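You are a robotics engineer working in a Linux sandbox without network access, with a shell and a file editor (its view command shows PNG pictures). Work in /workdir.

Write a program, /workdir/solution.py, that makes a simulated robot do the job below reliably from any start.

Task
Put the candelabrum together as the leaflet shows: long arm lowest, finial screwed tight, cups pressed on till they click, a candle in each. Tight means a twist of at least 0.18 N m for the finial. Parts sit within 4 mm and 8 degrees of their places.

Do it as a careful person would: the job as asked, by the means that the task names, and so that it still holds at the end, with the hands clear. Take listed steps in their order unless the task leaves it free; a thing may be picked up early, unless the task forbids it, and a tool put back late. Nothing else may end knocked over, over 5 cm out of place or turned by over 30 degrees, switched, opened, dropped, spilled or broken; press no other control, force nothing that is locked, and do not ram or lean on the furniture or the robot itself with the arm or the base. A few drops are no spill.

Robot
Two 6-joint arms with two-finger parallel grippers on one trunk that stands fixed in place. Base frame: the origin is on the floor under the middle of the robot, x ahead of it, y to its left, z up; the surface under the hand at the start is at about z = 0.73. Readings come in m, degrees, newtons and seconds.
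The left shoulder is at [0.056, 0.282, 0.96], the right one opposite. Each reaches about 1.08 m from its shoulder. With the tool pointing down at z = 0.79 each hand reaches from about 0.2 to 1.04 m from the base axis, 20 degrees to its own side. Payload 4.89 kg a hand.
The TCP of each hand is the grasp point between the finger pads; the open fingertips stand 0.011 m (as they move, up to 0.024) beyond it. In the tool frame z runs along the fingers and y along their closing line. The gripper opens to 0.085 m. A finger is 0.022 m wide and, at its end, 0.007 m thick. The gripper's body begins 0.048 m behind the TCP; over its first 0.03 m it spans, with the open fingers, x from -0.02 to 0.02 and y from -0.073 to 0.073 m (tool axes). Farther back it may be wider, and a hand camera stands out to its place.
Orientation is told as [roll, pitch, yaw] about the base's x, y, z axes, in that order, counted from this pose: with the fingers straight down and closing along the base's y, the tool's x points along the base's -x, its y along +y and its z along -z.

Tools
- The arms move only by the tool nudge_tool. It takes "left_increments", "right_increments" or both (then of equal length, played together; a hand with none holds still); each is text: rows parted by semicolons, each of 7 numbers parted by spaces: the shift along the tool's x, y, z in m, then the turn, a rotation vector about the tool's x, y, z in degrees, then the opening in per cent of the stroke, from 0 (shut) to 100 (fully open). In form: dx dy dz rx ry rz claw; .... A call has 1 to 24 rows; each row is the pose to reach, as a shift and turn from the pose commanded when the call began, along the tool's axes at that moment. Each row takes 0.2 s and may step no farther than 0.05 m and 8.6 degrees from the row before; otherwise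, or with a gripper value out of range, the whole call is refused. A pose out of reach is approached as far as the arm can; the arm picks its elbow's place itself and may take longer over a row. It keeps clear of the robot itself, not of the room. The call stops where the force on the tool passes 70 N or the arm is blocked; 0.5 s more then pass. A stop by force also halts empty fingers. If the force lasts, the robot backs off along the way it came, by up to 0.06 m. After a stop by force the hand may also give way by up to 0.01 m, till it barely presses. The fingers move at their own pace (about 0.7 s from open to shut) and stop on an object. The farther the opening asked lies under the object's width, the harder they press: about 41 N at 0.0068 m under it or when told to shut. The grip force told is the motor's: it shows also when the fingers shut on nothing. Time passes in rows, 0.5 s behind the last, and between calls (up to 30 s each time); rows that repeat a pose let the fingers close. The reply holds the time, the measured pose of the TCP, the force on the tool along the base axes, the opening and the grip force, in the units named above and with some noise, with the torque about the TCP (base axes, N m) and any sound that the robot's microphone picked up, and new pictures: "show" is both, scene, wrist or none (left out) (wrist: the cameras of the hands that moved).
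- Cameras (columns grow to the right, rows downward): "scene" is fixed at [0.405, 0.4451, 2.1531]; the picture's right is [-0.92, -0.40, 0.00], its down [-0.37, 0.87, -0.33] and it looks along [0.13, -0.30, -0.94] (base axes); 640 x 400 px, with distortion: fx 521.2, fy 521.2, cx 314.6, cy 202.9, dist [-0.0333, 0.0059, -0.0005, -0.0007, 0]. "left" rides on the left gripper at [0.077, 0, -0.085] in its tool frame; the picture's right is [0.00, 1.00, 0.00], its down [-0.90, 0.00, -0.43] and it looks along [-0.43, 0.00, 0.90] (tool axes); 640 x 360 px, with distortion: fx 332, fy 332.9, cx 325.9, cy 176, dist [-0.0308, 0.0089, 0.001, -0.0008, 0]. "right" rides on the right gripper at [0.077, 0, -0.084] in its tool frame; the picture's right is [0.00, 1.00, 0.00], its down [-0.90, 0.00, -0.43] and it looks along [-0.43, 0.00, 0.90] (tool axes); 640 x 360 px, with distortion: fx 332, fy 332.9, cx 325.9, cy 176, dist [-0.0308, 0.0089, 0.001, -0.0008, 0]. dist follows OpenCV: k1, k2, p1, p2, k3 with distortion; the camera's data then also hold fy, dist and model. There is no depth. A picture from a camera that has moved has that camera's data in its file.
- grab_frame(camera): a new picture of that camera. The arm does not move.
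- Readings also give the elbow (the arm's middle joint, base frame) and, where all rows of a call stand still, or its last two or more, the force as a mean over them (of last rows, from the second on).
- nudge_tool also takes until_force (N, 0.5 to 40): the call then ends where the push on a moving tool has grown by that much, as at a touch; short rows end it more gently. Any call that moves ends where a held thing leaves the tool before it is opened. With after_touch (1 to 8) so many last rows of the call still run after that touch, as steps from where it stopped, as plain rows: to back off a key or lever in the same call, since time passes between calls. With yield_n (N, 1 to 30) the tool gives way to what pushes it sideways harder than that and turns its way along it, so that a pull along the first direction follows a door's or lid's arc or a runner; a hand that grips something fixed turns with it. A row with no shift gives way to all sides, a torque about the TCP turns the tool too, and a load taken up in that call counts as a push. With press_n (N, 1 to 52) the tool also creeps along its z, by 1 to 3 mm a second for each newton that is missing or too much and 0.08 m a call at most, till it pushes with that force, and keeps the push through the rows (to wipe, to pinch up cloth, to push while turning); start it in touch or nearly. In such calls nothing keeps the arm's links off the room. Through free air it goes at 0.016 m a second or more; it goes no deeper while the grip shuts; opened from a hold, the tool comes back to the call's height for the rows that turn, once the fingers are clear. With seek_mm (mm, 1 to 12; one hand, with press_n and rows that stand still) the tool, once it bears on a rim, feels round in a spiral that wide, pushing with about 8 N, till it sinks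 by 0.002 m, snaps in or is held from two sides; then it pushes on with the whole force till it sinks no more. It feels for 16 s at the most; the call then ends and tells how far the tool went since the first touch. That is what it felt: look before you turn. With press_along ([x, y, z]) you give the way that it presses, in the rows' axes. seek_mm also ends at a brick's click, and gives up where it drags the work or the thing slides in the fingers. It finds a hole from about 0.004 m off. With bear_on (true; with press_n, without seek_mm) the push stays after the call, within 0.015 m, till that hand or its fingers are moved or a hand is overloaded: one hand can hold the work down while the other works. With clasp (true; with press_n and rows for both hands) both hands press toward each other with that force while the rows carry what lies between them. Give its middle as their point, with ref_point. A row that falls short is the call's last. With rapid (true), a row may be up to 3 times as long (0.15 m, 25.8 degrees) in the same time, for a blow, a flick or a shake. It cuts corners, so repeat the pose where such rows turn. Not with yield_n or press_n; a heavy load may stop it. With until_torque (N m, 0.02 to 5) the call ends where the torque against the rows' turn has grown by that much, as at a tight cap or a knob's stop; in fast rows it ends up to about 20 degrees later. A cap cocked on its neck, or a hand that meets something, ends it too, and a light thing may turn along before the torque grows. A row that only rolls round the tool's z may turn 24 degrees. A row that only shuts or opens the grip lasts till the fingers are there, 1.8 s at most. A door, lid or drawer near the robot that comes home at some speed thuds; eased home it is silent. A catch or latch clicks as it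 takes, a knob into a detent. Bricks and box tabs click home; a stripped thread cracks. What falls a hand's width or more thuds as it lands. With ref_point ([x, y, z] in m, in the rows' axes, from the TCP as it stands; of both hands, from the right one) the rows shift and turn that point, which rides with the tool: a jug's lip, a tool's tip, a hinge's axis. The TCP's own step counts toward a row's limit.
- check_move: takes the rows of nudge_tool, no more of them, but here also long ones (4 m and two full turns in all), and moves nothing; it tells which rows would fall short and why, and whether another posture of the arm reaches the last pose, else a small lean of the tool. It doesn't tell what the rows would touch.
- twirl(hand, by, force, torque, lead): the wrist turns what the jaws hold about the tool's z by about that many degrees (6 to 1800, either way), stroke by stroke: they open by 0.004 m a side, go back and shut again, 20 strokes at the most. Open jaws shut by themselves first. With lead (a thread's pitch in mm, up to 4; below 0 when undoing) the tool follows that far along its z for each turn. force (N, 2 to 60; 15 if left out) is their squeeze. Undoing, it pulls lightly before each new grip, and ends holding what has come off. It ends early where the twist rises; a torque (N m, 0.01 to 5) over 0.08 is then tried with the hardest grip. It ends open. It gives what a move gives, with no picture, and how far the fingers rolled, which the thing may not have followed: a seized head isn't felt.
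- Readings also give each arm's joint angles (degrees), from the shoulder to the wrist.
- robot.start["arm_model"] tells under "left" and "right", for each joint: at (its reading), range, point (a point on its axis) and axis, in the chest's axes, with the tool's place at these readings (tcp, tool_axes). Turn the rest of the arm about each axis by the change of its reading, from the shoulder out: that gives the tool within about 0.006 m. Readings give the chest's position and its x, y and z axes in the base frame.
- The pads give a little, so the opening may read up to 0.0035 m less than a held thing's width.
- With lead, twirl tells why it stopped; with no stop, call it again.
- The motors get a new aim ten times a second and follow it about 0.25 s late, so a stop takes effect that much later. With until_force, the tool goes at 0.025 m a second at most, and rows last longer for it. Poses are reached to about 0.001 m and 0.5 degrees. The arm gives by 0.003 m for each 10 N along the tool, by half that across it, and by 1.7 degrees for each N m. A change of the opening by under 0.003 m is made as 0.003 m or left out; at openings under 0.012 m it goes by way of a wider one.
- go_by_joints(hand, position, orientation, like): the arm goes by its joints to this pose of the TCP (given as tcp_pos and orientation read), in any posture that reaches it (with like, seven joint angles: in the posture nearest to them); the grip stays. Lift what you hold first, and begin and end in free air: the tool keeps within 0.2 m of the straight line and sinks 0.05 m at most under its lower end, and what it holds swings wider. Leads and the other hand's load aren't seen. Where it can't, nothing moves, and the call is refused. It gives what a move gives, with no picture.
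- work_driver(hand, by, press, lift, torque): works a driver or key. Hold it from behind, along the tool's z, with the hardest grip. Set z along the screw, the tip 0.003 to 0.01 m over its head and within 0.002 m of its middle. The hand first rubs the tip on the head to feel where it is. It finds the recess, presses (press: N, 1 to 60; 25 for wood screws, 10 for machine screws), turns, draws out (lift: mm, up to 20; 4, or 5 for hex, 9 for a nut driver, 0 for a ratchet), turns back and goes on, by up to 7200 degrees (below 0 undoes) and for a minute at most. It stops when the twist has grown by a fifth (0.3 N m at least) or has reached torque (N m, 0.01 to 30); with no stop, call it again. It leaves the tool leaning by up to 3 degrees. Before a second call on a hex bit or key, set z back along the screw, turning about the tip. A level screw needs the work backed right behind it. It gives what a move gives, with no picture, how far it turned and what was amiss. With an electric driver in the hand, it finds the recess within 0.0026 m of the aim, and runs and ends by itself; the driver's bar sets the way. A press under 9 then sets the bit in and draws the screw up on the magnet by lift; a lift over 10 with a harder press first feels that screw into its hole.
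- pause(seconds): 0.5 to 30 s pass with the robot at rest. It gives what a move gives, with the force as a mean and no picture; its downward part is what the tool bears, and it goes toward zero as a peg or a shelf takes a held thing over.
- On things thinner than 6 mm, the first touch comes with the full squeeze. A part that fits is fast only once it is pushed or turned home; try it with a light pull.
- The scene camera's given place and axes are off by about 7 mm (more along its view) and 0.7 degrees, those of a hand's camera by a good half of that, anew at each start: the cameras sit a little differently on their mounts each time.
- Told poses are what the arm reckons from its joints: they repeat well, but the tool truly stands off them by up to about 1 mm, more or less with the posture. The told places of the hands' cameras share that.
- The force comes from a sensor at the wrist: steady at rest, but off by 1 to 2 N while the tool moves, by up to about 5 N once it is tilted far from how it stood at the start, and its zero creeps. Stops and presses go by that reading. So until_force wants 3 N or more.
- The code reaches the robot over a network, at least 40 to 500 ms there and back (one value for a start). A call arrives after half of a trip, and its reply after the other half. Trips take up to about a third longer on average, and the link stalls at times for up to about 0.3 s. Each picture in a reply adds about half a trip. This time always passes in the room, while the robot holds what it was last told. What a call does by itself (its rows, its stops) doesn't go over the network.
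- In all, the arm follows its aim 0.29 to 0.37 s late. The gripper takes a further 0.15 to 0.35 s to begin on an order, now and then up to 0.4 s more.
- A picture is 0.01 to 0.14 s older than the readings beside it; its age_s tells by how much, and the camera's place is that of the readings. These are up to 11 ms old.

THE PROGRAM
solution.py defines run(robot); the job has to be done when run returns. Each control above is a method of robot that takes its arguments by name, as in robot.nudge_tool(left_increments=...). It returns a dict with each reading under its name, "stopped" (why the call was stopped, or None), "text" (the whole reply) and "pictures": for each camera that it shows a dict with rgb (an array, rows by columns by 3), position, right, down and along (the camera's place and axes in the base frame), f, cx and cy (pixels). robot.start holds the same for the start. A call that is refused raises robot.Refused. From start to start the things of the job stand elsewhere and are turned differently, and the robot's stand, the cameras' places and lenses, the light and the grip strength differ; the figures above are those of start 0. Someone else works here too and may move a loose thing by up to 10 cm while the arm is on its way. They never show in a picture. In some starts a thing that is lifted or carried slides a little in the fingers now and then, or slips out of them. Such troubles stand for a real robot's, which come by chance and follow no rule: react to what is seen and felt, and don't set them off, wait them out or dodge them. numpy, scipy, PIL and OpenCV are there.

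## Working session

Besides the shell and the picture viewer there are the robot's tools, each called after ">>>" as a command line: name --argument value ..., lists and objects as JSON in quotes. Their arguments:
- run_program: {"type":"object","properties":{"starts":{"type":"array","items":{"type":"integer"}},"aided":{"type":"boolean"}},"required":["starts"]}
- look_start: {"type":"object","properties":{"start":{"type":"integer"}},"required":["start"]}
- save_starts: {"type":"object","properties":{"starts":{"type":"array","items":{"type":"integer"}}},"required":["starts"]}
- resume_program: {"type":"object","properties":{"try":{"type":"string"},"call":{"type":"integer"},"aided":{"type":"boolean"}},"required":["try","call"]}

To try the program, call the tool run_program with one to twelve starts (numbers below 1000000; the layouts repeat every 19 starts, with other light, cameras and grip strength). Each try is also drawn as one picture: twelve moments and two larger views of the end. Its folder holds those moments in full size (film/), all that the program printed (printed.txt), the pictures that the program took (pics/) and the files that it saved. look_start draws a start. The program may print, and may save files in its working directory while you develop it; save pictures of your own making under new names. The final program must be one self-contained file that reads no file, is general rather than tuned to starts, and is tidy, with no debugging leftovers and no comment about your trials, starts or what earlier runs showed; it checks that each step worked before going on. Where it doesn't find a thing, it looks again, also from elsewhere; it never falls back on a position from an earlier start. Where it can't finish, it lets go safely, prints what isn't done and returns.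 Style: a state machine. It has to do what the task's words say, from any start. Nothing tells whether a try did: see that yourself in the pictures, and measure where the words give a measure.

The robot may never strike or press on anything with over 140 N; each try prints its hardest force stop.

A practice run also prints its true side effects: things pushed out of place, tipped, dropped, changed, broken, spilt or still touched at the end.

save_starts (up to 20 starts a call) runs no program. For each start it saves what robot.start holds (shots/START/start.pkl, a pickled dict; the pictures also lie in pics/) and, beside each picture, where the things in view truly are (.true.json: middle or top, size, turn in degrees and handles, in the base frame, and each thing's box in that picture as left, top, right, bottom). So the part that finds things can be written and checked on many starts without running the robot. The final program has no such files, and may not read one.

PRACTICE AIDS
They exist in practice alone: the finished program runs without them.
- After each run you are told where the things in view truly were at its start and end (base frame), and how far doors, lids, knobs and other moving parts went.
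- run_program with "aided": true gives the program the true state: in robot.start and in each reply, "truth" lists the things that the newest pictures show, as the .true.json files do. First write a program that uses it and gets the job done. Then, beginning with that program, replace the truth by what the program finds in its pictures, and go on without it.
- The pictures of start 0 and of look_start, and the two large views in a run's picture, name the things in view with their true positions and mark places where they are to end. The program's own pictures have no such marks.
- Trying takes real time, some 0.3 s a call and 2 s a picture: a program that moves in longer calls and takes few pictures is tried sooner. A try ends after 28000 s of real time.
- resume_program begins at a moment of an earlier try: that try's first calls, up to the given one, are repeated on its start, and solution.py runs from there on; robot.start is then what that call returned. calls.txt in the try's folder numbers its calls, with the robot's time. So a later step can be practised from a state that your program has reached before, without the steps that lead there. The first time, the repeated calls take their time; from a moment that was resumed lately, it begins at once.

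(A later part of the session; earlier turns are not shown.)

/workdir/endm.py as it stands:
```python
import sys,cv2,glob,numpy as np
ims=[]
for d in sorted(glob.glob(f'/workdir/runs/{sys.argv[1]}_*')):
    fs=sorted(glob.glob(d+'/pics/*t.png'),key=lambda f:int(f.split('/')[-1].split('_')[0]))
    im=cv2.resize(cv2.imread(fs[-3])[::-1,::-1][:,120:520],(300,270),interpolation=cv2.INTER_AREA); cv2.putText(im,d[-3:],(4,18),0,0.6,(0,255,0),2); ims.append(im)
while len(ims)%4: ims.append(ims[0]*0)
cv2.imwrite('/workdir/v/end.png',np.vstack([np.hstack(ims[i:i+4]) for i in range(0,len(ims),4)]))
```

View /workdir/v/end.png

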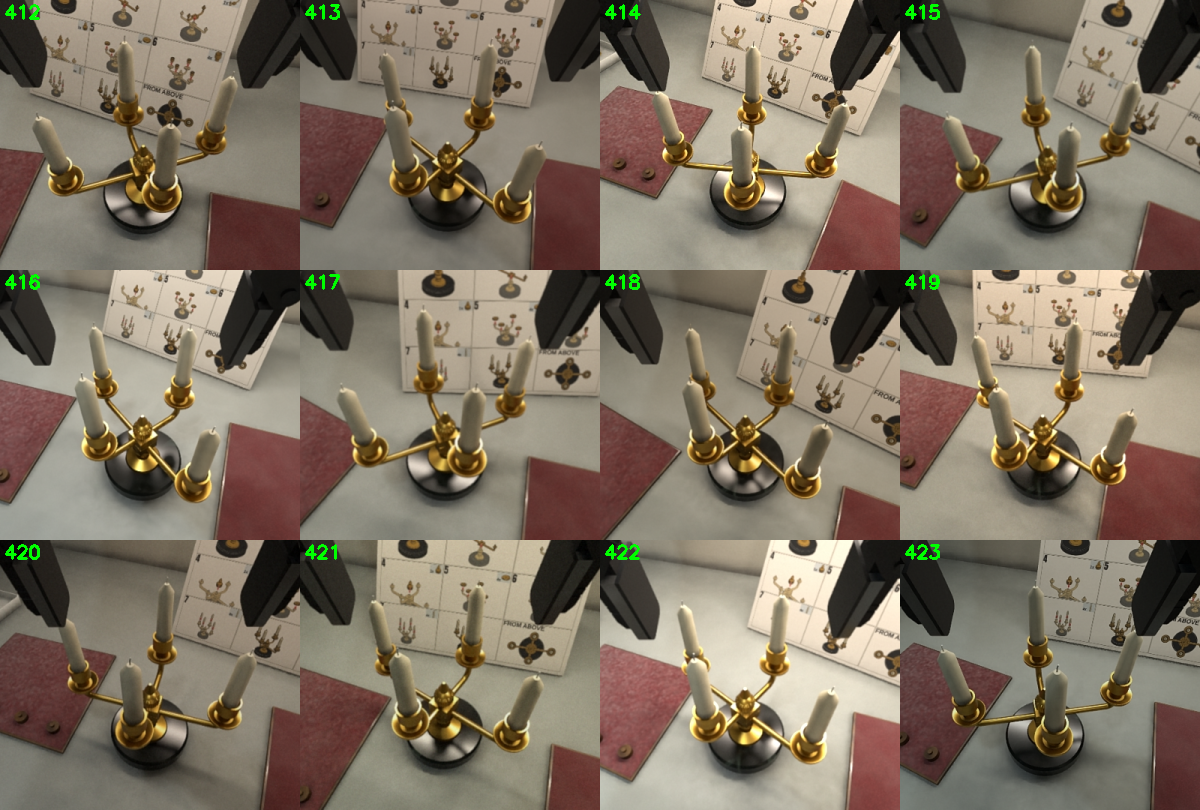

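View /workdir/v/a.png

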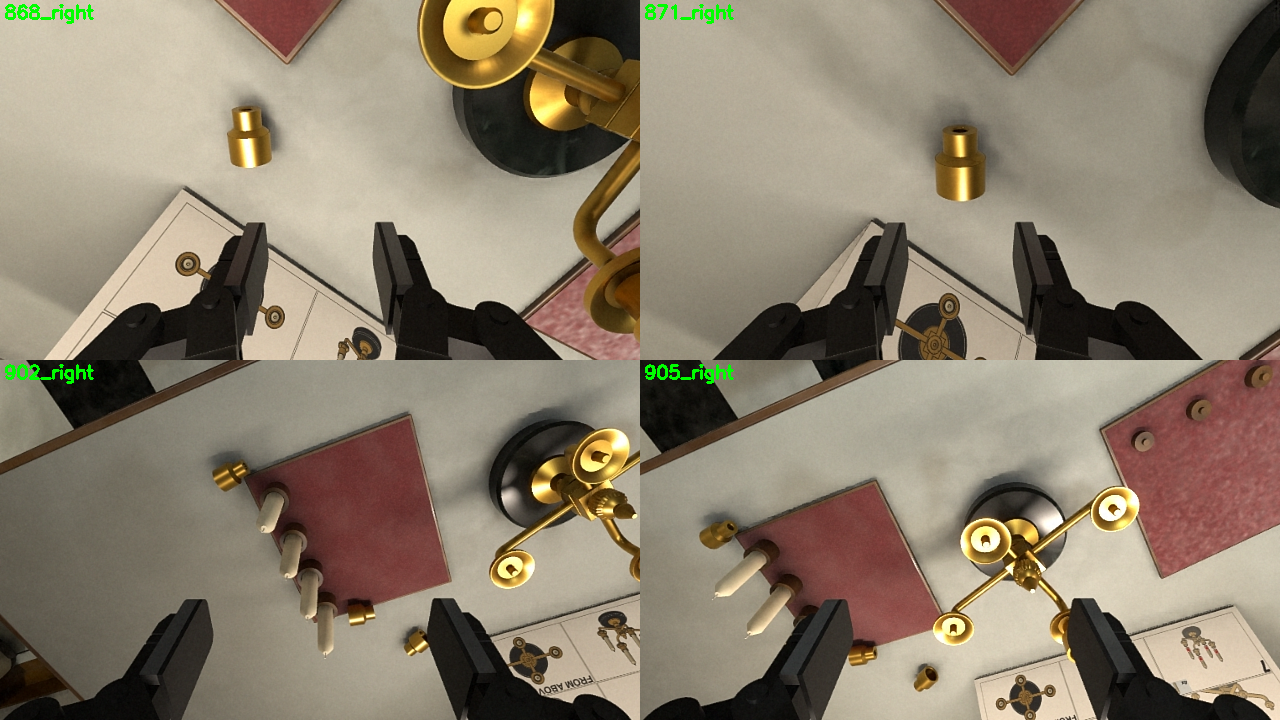

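>>> run_program --starts '[424,425,426,427,428,429,430]'

```text
start 424: the program ran to its end; ended at 1980 s after 1304 calls; force stops 0; side effects: none; picture: runs/034_start424/film.png
truly, at the start (base frame, m): candelabrum foot middle [0.66, -0.038, 0.785], turned 132.0 degrees; long arm middle [0.757, 0.193, 0.761], turned 79.0 degrees; short arm middle [0.671, 0.272, 0.766], turned -86.0 degrees; drip pan middle [0.611, 0.341, 0.751], turned -94.0 degrees; dinner candle middle [0.588, -0.38, 0.788], turned -88.0 degrees; drip pan middle [0.607, 0.275, 0.751], turned -94.0 degrees; dinner candle middle [0.645, -0.378, 0.788], turned -88.0 degrees; drip pan middle [0.603, 0.209, 0.751], turned -94.0 degrees; dinner candle middle [0.702, -0.375, 0.788], turned -88.0 degrees; drip pan middle [0.598, 0.143, 0.751], turned -94.0 degrees; dinner candle middle [0.759, -0.373, 0.788], turned -88.0 degrees; finial middle [0.563, -0.328, 0.751], turned -43.0 degrees; candle cup middle [0.597, -0.247, 0.752], turned -85.0 degrees; candle cup middle [0.682, -0.217, 0.752], turned -109.0 degrees; candle cup middle [0.851, -0.172, 0.744], turned 16.0 degrees; candle cup middle [0.772, -0.325, 0.752], turned -16.0 degrees
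truly, at the end (base frame, m): candelabrum foot middle [0.66, -0.038, 0.785], turned 132.0 degrees; long arm middle [0.661, -0.038, 0.823], turned -48.0 degrees; short arm middle [0.66, -0.038, 0.842], turned 42.0 degrees; drip pan middle [0.711, 0.007, 0.861], turned -166.0 degrees; dinner candle middle [0.73, -0.116, 0.902], turned -64.0 degrees; drip pan middle [0.609, -0.083, 0.861], turned -176.0 degrees; dinner candle middle [0.711, 0.008, 0.926], turned -49.0 degrees; drip pan middle [0.591, 0.04, 0.837], turned -92.0 degrees; dinner candle middle [0.609, -0.083, 0.926], turned -50.0 degrees; drip pan middle [0.73, -0.116, 0.837], turned -126.0 degrees; dinner candle middle [0.591, 0.041, 0.902], turned -61.0 degrees; finial middle [0.66, -0.038, 0.848], turned -124.0 degrees; candle cup middle [0.731, -0.116, 0.854], turned -122.0 degrees; candle cup middle [0.711, 0.007, 0.878], turned -124.0 degrees; candle cup middle [0.609, -0.083, 0.878], turned -105.0 degrees; candle cup middle [0.591, 0.04, 0.854], turned -105.0 degrees
The finial is tight: it bears a twist of 0.29 N m.
Cups pressed home on the long arm: 2; clicks: 2.
Cups pressed home on the short arm: 1; clicks: 1.
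Cups pressed home on the short arm: 1; clicks: 1.
The candelabrum is together.

start 425: the program ran to its end; ended at 2359 s after 1251 calls; force stops 0; side effects: none; picture: runs/034_start425/film.png
truly, at the start (base frame, m): candelabrum foot middle [0.535, 0.098, 0.785], turned 99.0 degrees; long arm middle [0.684, 0.245, 0.761], turned 99.0 degrees; short arm middle [0.609, 0.461, 0.766], turned 100.0 degrees; drip pan middle [0.491, 0.462, 0.751], turned -85.0 degrees; dinner candle middle [0.485, -0.27, 0.788], turned -90.0 degrees; drip pan middle [0.496, 0.397, 0.751], turned -85.0 degrees; dinner candle middle [0.542, -0.27, 0.788], turned -90.0 degrees; drip pan middle [0.501, 0.331, 0.751], turned -85.0 degrees; dinner candle middle [0.599, -0.27, 0.788], turned -90.0 degrees; drip pan middle [0.507, 0.265, 0.751], turned -85.0 degrees; dinner candle middle [0.656, -0.27, 0.788], turned -90.0 degrees; finial middle [0.469, -0.208, 0.751], turned 100.0 degrees; candle cup middle [0.476, -0.091, 0.752], turned -145.0 degrees; candle cup middle [0.567, -0.181, 0.752], turned 20.0 degrees; candle cup middle [0.62, -0.176, 0.752], turned 151.0 degrees; candle cup middle [0.731, -0.081, 0.744], turned 163.0 degrees
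truly, at the end (base frame, m): candelabrum foot middle [0.538, 0.096, 0.785], turned 102.0 degrees; long arm middle [0.539, 0.096, 0.823], turned 100.0 degrees; short arm middle [0.538, 0.096, 0.842], turned 10.0 degrees; drip pan middle [0.605, 0.108, 0.861], turned -160.0 degrees; dinner candle middle [0.605, 0.107, 0.926], turned -52.0 degrees; drip pan middle [0.557, -0.007, 0.837], turned -176.0 degrees; dinner candle middle [0.557, -0.008, 0.902], turned -63.0 degrees; drip pan middle [0.519, 0.199, 0.837], turned -52.0 degrees; dinner candle middle [0.52, 0.199, 0.902], turned -46.0 degrees; drip pan middle [0.471, 0.084, 0.861], turned -79.0 degrees; dinner candle middle [0.472, 0.084, 0.926], turned -51.0 degrees; finial middle [0.538, 0.096, 0.848], turned 69.0 degrees; candle cup middle [0.471, 0.084, 0.878], turned 144.0 degrees; candle cup middle [0.52, 0.199, 0.854], turned 158.0 degrees; candle cup middle [0.557, -0.007, 0.854], turned 126.0 degrees; candle cup middle [0.605, 0.108, 0.878], turned 174.0 degrees
The finial is tight: it bears a twist of 0.31 N m.
Cups pressed home on the long arm: 2; clicks: 2.
Cups pressed home on the short arm: 1; clicks: 1.
Cups pressed home on the short arm: 1; clicks: 1.
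The candelabrum is together.

start 426: the program ran to its end; ended at 2636 s after 1363 calls; force stops 0; side effects: none; picture: runs/034_start426/film.png
truly, at the start (base frame, m): candelabrum foot middle [0.714, -0.079, 0.785], turned -29.0 degrees; long arm middle [0.869, 0.076, 0.753], turned 95.0 degrees; short arm middle [0.688, 0.169, 0.766], turned -89.0 degrees; drip pan middle [0.602, 0.267, 0.751], turned -89.0 degrees; dinner candle middle [0.631, -0.432, 0.788], turned -85.0 degrees; drip pan middle [0.602, 0.201, 0.751], turned -89.0 degrees; dinner candle middle [0.688, -0.427, 0.788], turned -85.0 degrees; drip pan middle [0.603, 0.135, 0.751], turned -89.0 degrees; dinner candle middle [0.744, -0.422, 0.788], turned -85.0 degrees; drip pan middle [0.604, 0.069, 0.751], turned -89.0 degrees; dinner candle middle [0.801, -0.417, 0.788], turned -85.0 degrees; finial middle [0.658, -0.316, 0.751], turned 95.0 degrees; candle cup middle [0.608, -0.288, 0.752], turned 16.0 degrees; candle cup middle [0.709, -0.267, 0.752], turned -118.0 degrees; candle cup middle [0.885, -0.24, 0.744], turned 140.0 degrees; candle cup middle [0.869, -0.392, 0.744], turned -123.0 degrees
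truly, at the end (base frame, m): candelabrum foot middle [0.714, -0.079, 0.785], turned -29.0 degrees; long arm middle [0.714, -0.079, 0.823], turned -119.0 degrees; short arm middle [0.715, -0.079, 0.842], turned -29.0 degrees; drip pan middle [0.655, -0.047, 0.861], turned -74.0 degrees; dinner candle middle [0.775, -0.111, 0.926], turned -56.0 degrees; drip pan middle [0.663, -0.171, 0.837], turned -81.0 degrees; dinner candle middle [0.765, 0.013, 0.902], turned -52.0 degrees; drip pan middle [0.764, 0.014, 0.837], turned -60.0 degrees; dinner candle middle [0.664, -0.17, 0.902], turned -62.0 degrees; drip pan middle [0.774, -0.111, 0.861], turned -136.0 degrees; dinner candle middle [0.655, -0.047, 0.926], turned -48.0 degrees; finial middle [0.714, -0.079, 0.848], turned 145.0 degrees; candle cup middle [0.765, 0.013, 0.854], turned 122.0 degrees; candle cup middle [0.774, -0.111, 0.878], turned -134.0 degrees; candle cup middle [0.664, -0.171, 0.854], turned 115.0 degrees; candle cup middle [0.655, -0.047, 0.878], turned -118.0 degrees
The finial is tight: it bears a twist of 0.32 N m.
Cups pressed home on the long arm: 2; clicks: 2.
Cups pressed home on the short arm: 1; clicks: 1.
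Cups pressed home on the short arm: 1; clicks: 1.
The candelabrum is together.

start 427: the program ran to its end; ended at 1999 s after 1264 calls; force stops 0; side effects: none; picture: runs/034_start427/film.png
truly, at the start (base frame, m): candelabrum foot middle [0.624, 0.008, 0.785], turned 81.0 degrees; long arm middle [0.745, 0.261, 0.761], turned -110.0 degrees; short arm middle [0.643, 0.341, 0.766], turned 91.0 degrees; drip pan middle [0.574, 0.378, 0.751], turned -97.0 degrees; dinner candle middle [0.532, -0.35, 0.788], turned -88.0 degrees; drip pan middle [0.566, 0.312, 0.751], turned -97.0 degrees; dinner candle middle [0.589, -0.347, 0.788], turned -88.0 degrees; drip pan middle [0.559, 0.247, 0.751], turned -97.0 degrees; dinner candle middle [0.646, -0.345, 0.788], turned -88.0 degrees; drip pan middle [0.551, 0.181, 0.751], turned -97.0 degrees; dinner candle middle [0.702, -0.343, 0.788], turned -88.0 degrees; finial middle [0.503, -0.178, 0.751], turned 63.0 degrees; candle cup middle [0.504, -0.255, 0.752], turned 119.0 degrees; candle cup middle [0.573, -0.215, 0.752], turned 16.0 degrees; candle cup middle [0.702, -0.106, 0.744], turned -159.0 degrees; candle cup middle [0.793, -0.24, 0.744], turned -151.0 degrees
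truly, at the end (base frame, m): candelabrum foot middle [0.624, 0.008, 0.785], turned 81.0 degrees; long arm middle [0.624, 0.008, 0.823], turned 80.0 degrees; short arm middle [0.624, 0.008, 0.842], turned -9.0 degrees; drip pan middle [0.691, -0.002, 0.861], turned -165.0 degrees; dinner candle middle [0.691, -0.002, 0.926], turned -55.0 degrees; drip pan middle [0.641, 0.112, 0.837], turned -158.0 degrees; dinner candle middle [0.642, 0.111, 0.902], turned -60.0 degrees; drip pan middle [0.557, 0.019, 0.861], turned -147.0 degrees; dinner candle middle [0.607, -0.095, 0.902], turned -76.0 degrees; drip pan middle [0.607, -0.096, 0.837], turned -116.0 degrees; dinner candle middle [0.557, 0.018, 0.926], turned -57.0 degrees; finial middle [0.624, 0.008, 0.848], turned 132.0 degrees; candle cup middle [0.691, -0.002, 0.878], turned 111.0 degrees; candle cup middle [0.557, 0.019, 0.878], turned 126.0 degrees; candle cup middle [0.642, 0.112, 0.854], turned -116.0 degrees; candle cup middle [0.607, -0.096, 0.854], turned -114.0 degrees
The finial is tight: it bears a twist of 0.33 N m.
Cups pressed home on the long arm: 2; clicks: 2.
Cups pressed home on the short arm: 1; clicks: 1.
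Cups pressed home on the short arm: 1; clicks: 1.
The candelabrum is together.

start 428: the program ran to its end; ended at 2168 s after 1373 calls; force stops 0; side effects: none; picture: runs/034_start428/film.png
truly, at the start (base frame, m): candelabrum foot middle [0.541, -0.075, 0.785], turned -138.0 degrees; long arm middle [0.663, 0.156, 0.761], turned 65.0 degrees; short arm middle [0.543, 0.168, 0.766], turned 60.0 degrees; drip pan middle [0.487, 0.326, 0.751], turned -100.0 degrees; dinner candle middle [0.485, -0.42, 0.788], turned -90.0 degrees; drip pan middle [0.476, 0.261, 0.751], turned -100.0 degrees; dinner candle middle [0.542, -0.42, 0.788], turned -90.0 degrees; drip pan middle [0.464, 0.196, 0.751], turned -100.0 degrees; dinner candle middle [0.599, -0.42, 0.788], turned -90.0 degrees; drip pan middle [0.453, 0.131, 0.751], turned -100.0 degrees; dinner candle middle [0.656, -0.42, 0.788], turned -90.0 degrees; finial middle [0.468, -0.279, 0.751], turned 1.0 degrees; candle cup middle [0.46, -0.339, 0.752], turned -15.0 degrees; candle cup middle [0.584, -0.251, 0.752], turned 31.0 degrees; candle cup middle [0.729, -0.229, 0.744], turned 152.0 degrees; candle cup middle [0.789, -0.359, 0.745], turned 15.0 degrees
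truly, at the end (base frame, m): candelabrum foot middle [0.541, -0.075, 0.785], turned -139.0 degrees; long arm middle [0.541, -0.075, 0.823], turned -48.0 degrees; short arm middle [0.541, -0.075, 0.842], turned 41.0 degrees; drip pan middle [0.592, -0.03, 0.861], turned 180.0 degrees; dinner candle middle [0.61, -0.153, 0.902], turned -64.0 degrees; drip pan middle [0.49, -0.12, 0.861], turned 171.0 degrees; dinner candle middle [0.592, -0.03, 0.926], turned -58.0 degrees; drip pan middle [0.471, 0.004, 0.837], turned -86.0 degrees; dinner candle middle [0.49, -0.12, 0.926], turned -56.0 degrees; drip pan middle [0.611, -0.154, 0.837], turned -137.0 degrees; dinner candle middle [0.471, 0.003, 0.902], turned -41.0 degrees; finial middle [0.541, -0.075, 0.848], turned -119.0 degrees; candle cup middle [0.49, -0.12, 0.878], turned -125.0 degrees; candle cup middle [0.611, -0.153, 0.854], turned 115.0 degrees; candle cup middle [0.592, -0.03, 0.878], turned 147.0 degrees; candle cup middle [0.471, 0.003, 0.854], turned 99.0 degrees
Trouble in the step 'take it and lift it': the fingers shut to 0 mm, which is not the finial's width.
The finial is tight: it bears a twist of 0.29 N m.
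Cups pressed home on the long arm: 2; clicks: 2.
Cups pressed home on the short arm: 1; clicks: 1.
Cups pressed home on the short arm: 1; clicks: 1.
The candelabrum is together.

start 429: the program ran to its end; ended at 2240 s after 1347 calls; force stops 0; side effects: none; picture: runs/034_start429/film.png
truly, at the start (base frame, m): candelabrum foot middle [0.806, 0.001, 0.785], turned 110.0 degrees; long arm middle [0.797, 0.258, 0.761], turned -84.0 degrees; short arm middle [0.699, 0.311, 0.766], turned -97.0 degrees; drip pan middle [0.661, 0.41, 0.751], turned -104.0 degrees; dinner candle middle [0.625, -0.339, 0.788], turned -97.0 degrees; drip pan middle [0.645, 0.346, 0.751], turned -104.0 degrees; dinner candle middle [0.682, -0.345, 0.788], turned -97.0 degrees; drip pan middle [0.629, 0.282, 0.751], turned -104.0 degrees; dinner candle middle [0.738, -0.351, 0.788], turned -97.0 degrees; drip pan middle [0.613, 0.218, 0.751], turned -104.0 degrees; dinner candle middle [0.795, -0.358, 0.788], turned -97.0 degrees; finial middle [0.66, -0.215, 0.751], turned -101.0 degrees; candle cup middle [0.768, -0.137, 0.744], turned 31.0 degrees; candle cup middle [0.667, -0.164, 0.752], turned 42.0 degrees; candle cup middle [0.895, -0.283, 0.744], turned 166.0 degrees; candle cup middle [0.883, -0.147, 0.744], turned -165.0 degrees
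truly, at the end (base frame, m): candelabrum foot middle [0.806, 0.0, 0.785], turned 110.0 degrees; long arm middle [0.806, 0.0, 0.823], turned -70.0 degrees; short arm middle [0.806, 0.0, 0.842], turned -160.0 degrees; drip pan middle [0.87, 0.023, 0.861], turned -160.0 degrees; dinner candle middle [0.87, 0.024, 0.926], turned -74.0 degrees; drip pan middle [0.77, 0.099, 0.837], turned -155.0 degrees; dinner candle middle [0.842, -0.098, 0.902], turned -81.0 degrees; drip pan middle [0.742, -0.023, 0.861], turned -143.0 degrees; dinner candle middle [0.77, 0.099, 0.902], turned -75.0 degrees; drip pan middle [0.842, -0.099, 0.837], turned -142.0 degrees; dinner candle middle [0.742, -0.023, 0.926], turned -83.0 degrees; finial middle [0.806, 0.0, 0.848], turned -129.0 degrees; candle cup middle [0.842, -0.099, 0.854], turned 50.0 degrees; candle cup middle [0.87, 0.023, 0.878], turned -110.0 degrees; candle cup middle [0.77, 0.099, 0.854], turned -19.0 degrees; candle cup middle [0.742, -0.023, 0.878], turned -137.0 degrees
The finial is tight: it bears a twist of 0.32 N m.
Trouble in the step 'take it and lift it': the cup slipped out of the right hand.
Cups pressed home on the long arm: 2; clicks: 2.
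Cups pressed home on the short arm: 1; clicks: 1.
Cups pressed home on the short arm: 1; clicks: 1.
The candelabrum is together.

start 430: the program ran to its end; ended at 2056 s after 1284 calls; force stops 0; side effects: none; picture: runs/034_start430/film.png
truly, at the start (base frame, m): candelabrum foot middle [0.731, -0.057, 0.785], turned 117.0 degrees; long arm middle [0.777, 0.205, 0.761], turned 79.0 degrees; short arm middle [0.688, 0.363, 0.766], turned -93.0 degrees; drip pan middle [0.597, 0.345, 0.751], turned -88.0 degrees; dinner candle middle [0.585, -0.37, 0.788], turned -90.0 degrees; drip pan middle [0.6, 0.279, 0.751], turned -88.0 degrees; dinner candle middle [0.642, -0.37, 0.788], turned -90.0 degrees; drip pan middle [0.602, 0.213, 0.751], turned -88.0 degrees; dinner candle middle [0.699, -0.37, 0.788], turned -90.0 degrees; drip pan middle [0.604, 0.147, 0.751], turned -88.0 degrees; dinner candle middle [0.756, -0.37, 0.788], turned -90.0 degrees; finial middle [0.695, -0.201, 0.751], turned 20.0 degrees; candle cup middle [0.567, -0.233, 0.752], turned 14.0 degrees; candle cup middle [0.662, -0.254, 0.752], turned 76.0 degrees; candle cup middle [0.83, -0.24, 0.744], turned -148.0 degrees; candle cup middle [0.818, -0.338, 0.745], turned -64.0 degrees
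truly, at the end (base frame, m): candelabrum foot middle [0.731, -0.057, 0.785], turned 117.0 degrees; long arm middle [0.731, -0.057, 0.823], turned -62.0 degrees; short arm middle [0.731, -0.057, 0.842], turned -152.0 degrees; drip pan middle [0.67, -0.089, 0.861], turned -143.0 degrees; dinner candle middle [0.791, -0.026, 0.926], turned -59.0 degrees; drip pan middle [0.681, 0.036, 0.837], turned -60.0 degrees; dinner candle middle [0.78, -0.15, 0.902], turned -71.0 degrees; drip pan middle [0.779, -0.151, 0.837], turned -139.0 degrees; dinner candle middle [0.682, 0.035, 0.902], turned -45.0 degrees; drip pan middle [0.791, -0.026, 0.861], turned -65.0 degrees; dinner candle middle [0.67, -0.089, 0.926], turned -69.0 degrees; finial middle [0.731, -0.057, 0.848], turned -121.0 degrees; candle cup middle [0.78, -0.15, 0.854], turned 94.0 degrees; candle cup middle [0.791, -0.026, 0.878], turned 103.0 degrees; candle cup middle [0.682, 0.035, 0.854], turned 118.0 degrees; candle cup middle [0.671, -0.089, 0.878], turned 43.0 degrees
The finial is tight: it bears a twist of 0.38 N m.
Cups pressed home on the long arm: 2; clicks: 2.
Cups pressed home on the short arm: 1; clicks: 1.
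Cups pressed home on the short arm: 1; clicks: 1.
The candelabrum is together.
```

```bash
cd /workdir && python3 endm.py 034; cmp solution.py runs/034_start430/solution.py && cmp solution.py runs/033_start412/solution.py && echo "solution.py is the tested file"; for k in "slipped" "shut to" "not where it was" "Trouble"; do echo "$k: $(cat runs/03[34]_*/printed.txt | grep -c "$k") in $(grep -l "$k" runs/03[34]_*/printed.txt | wc -l) tries"; done; cat runs/03[34]_*/printed.txt | grep -o "twist of [0-9.]*" | sort | sed -n '1p;$p'; grep -n "#" solution.py | cut -c1-130
```

```text
solution.py is the tested file
slipped: 8 in 5 tries
shut to: 2 in 2 tries
not where it was: 3 in 3 tries
Trouble: 13 in 8 tries
twist of 0.29
twist of 0.43
26:# ---------------------------------------------------------------- geometry
280:# ---------------------------------------------------------------- pictures
438:# ---------------------------------------------------------------- the gripper and the parts
609:# ---------------------------------------------------------------- finding and measuring parts
880:# ---------------------------------------------------------------- the hands
1122:# ---------------------------------------------------------------- the room and the plans
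1592:# ---------------------------------------------------------------- the job
1616:    # Views round the foot: the tool's yaw, its lean toward the robot, where the foot is in the picture, how far off.
1645:    # ---- moving and looking
1754:    # ---- states
```

View /workdir/v/end.png

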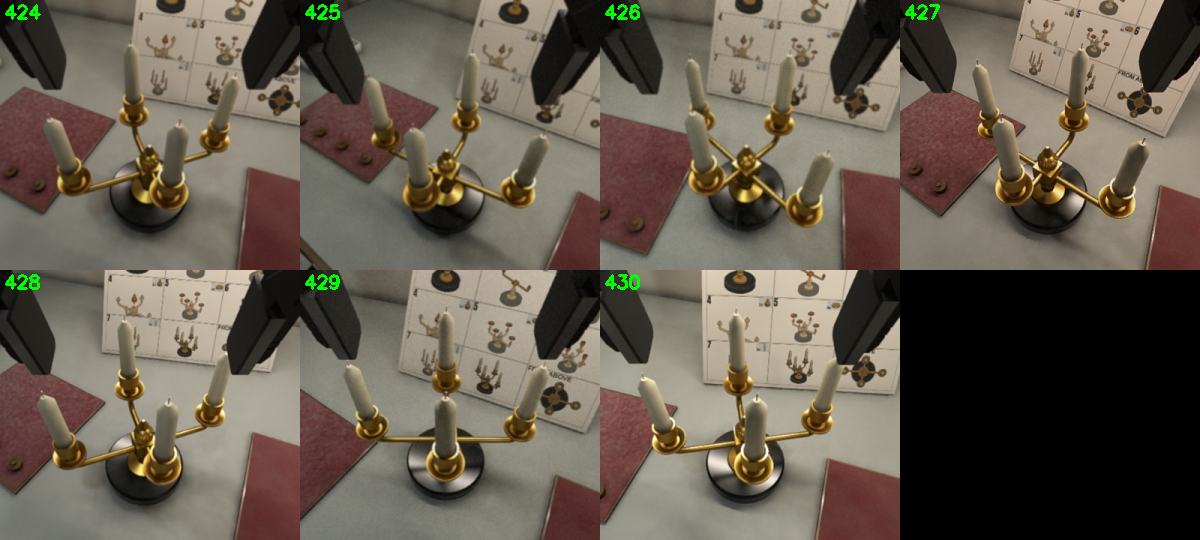

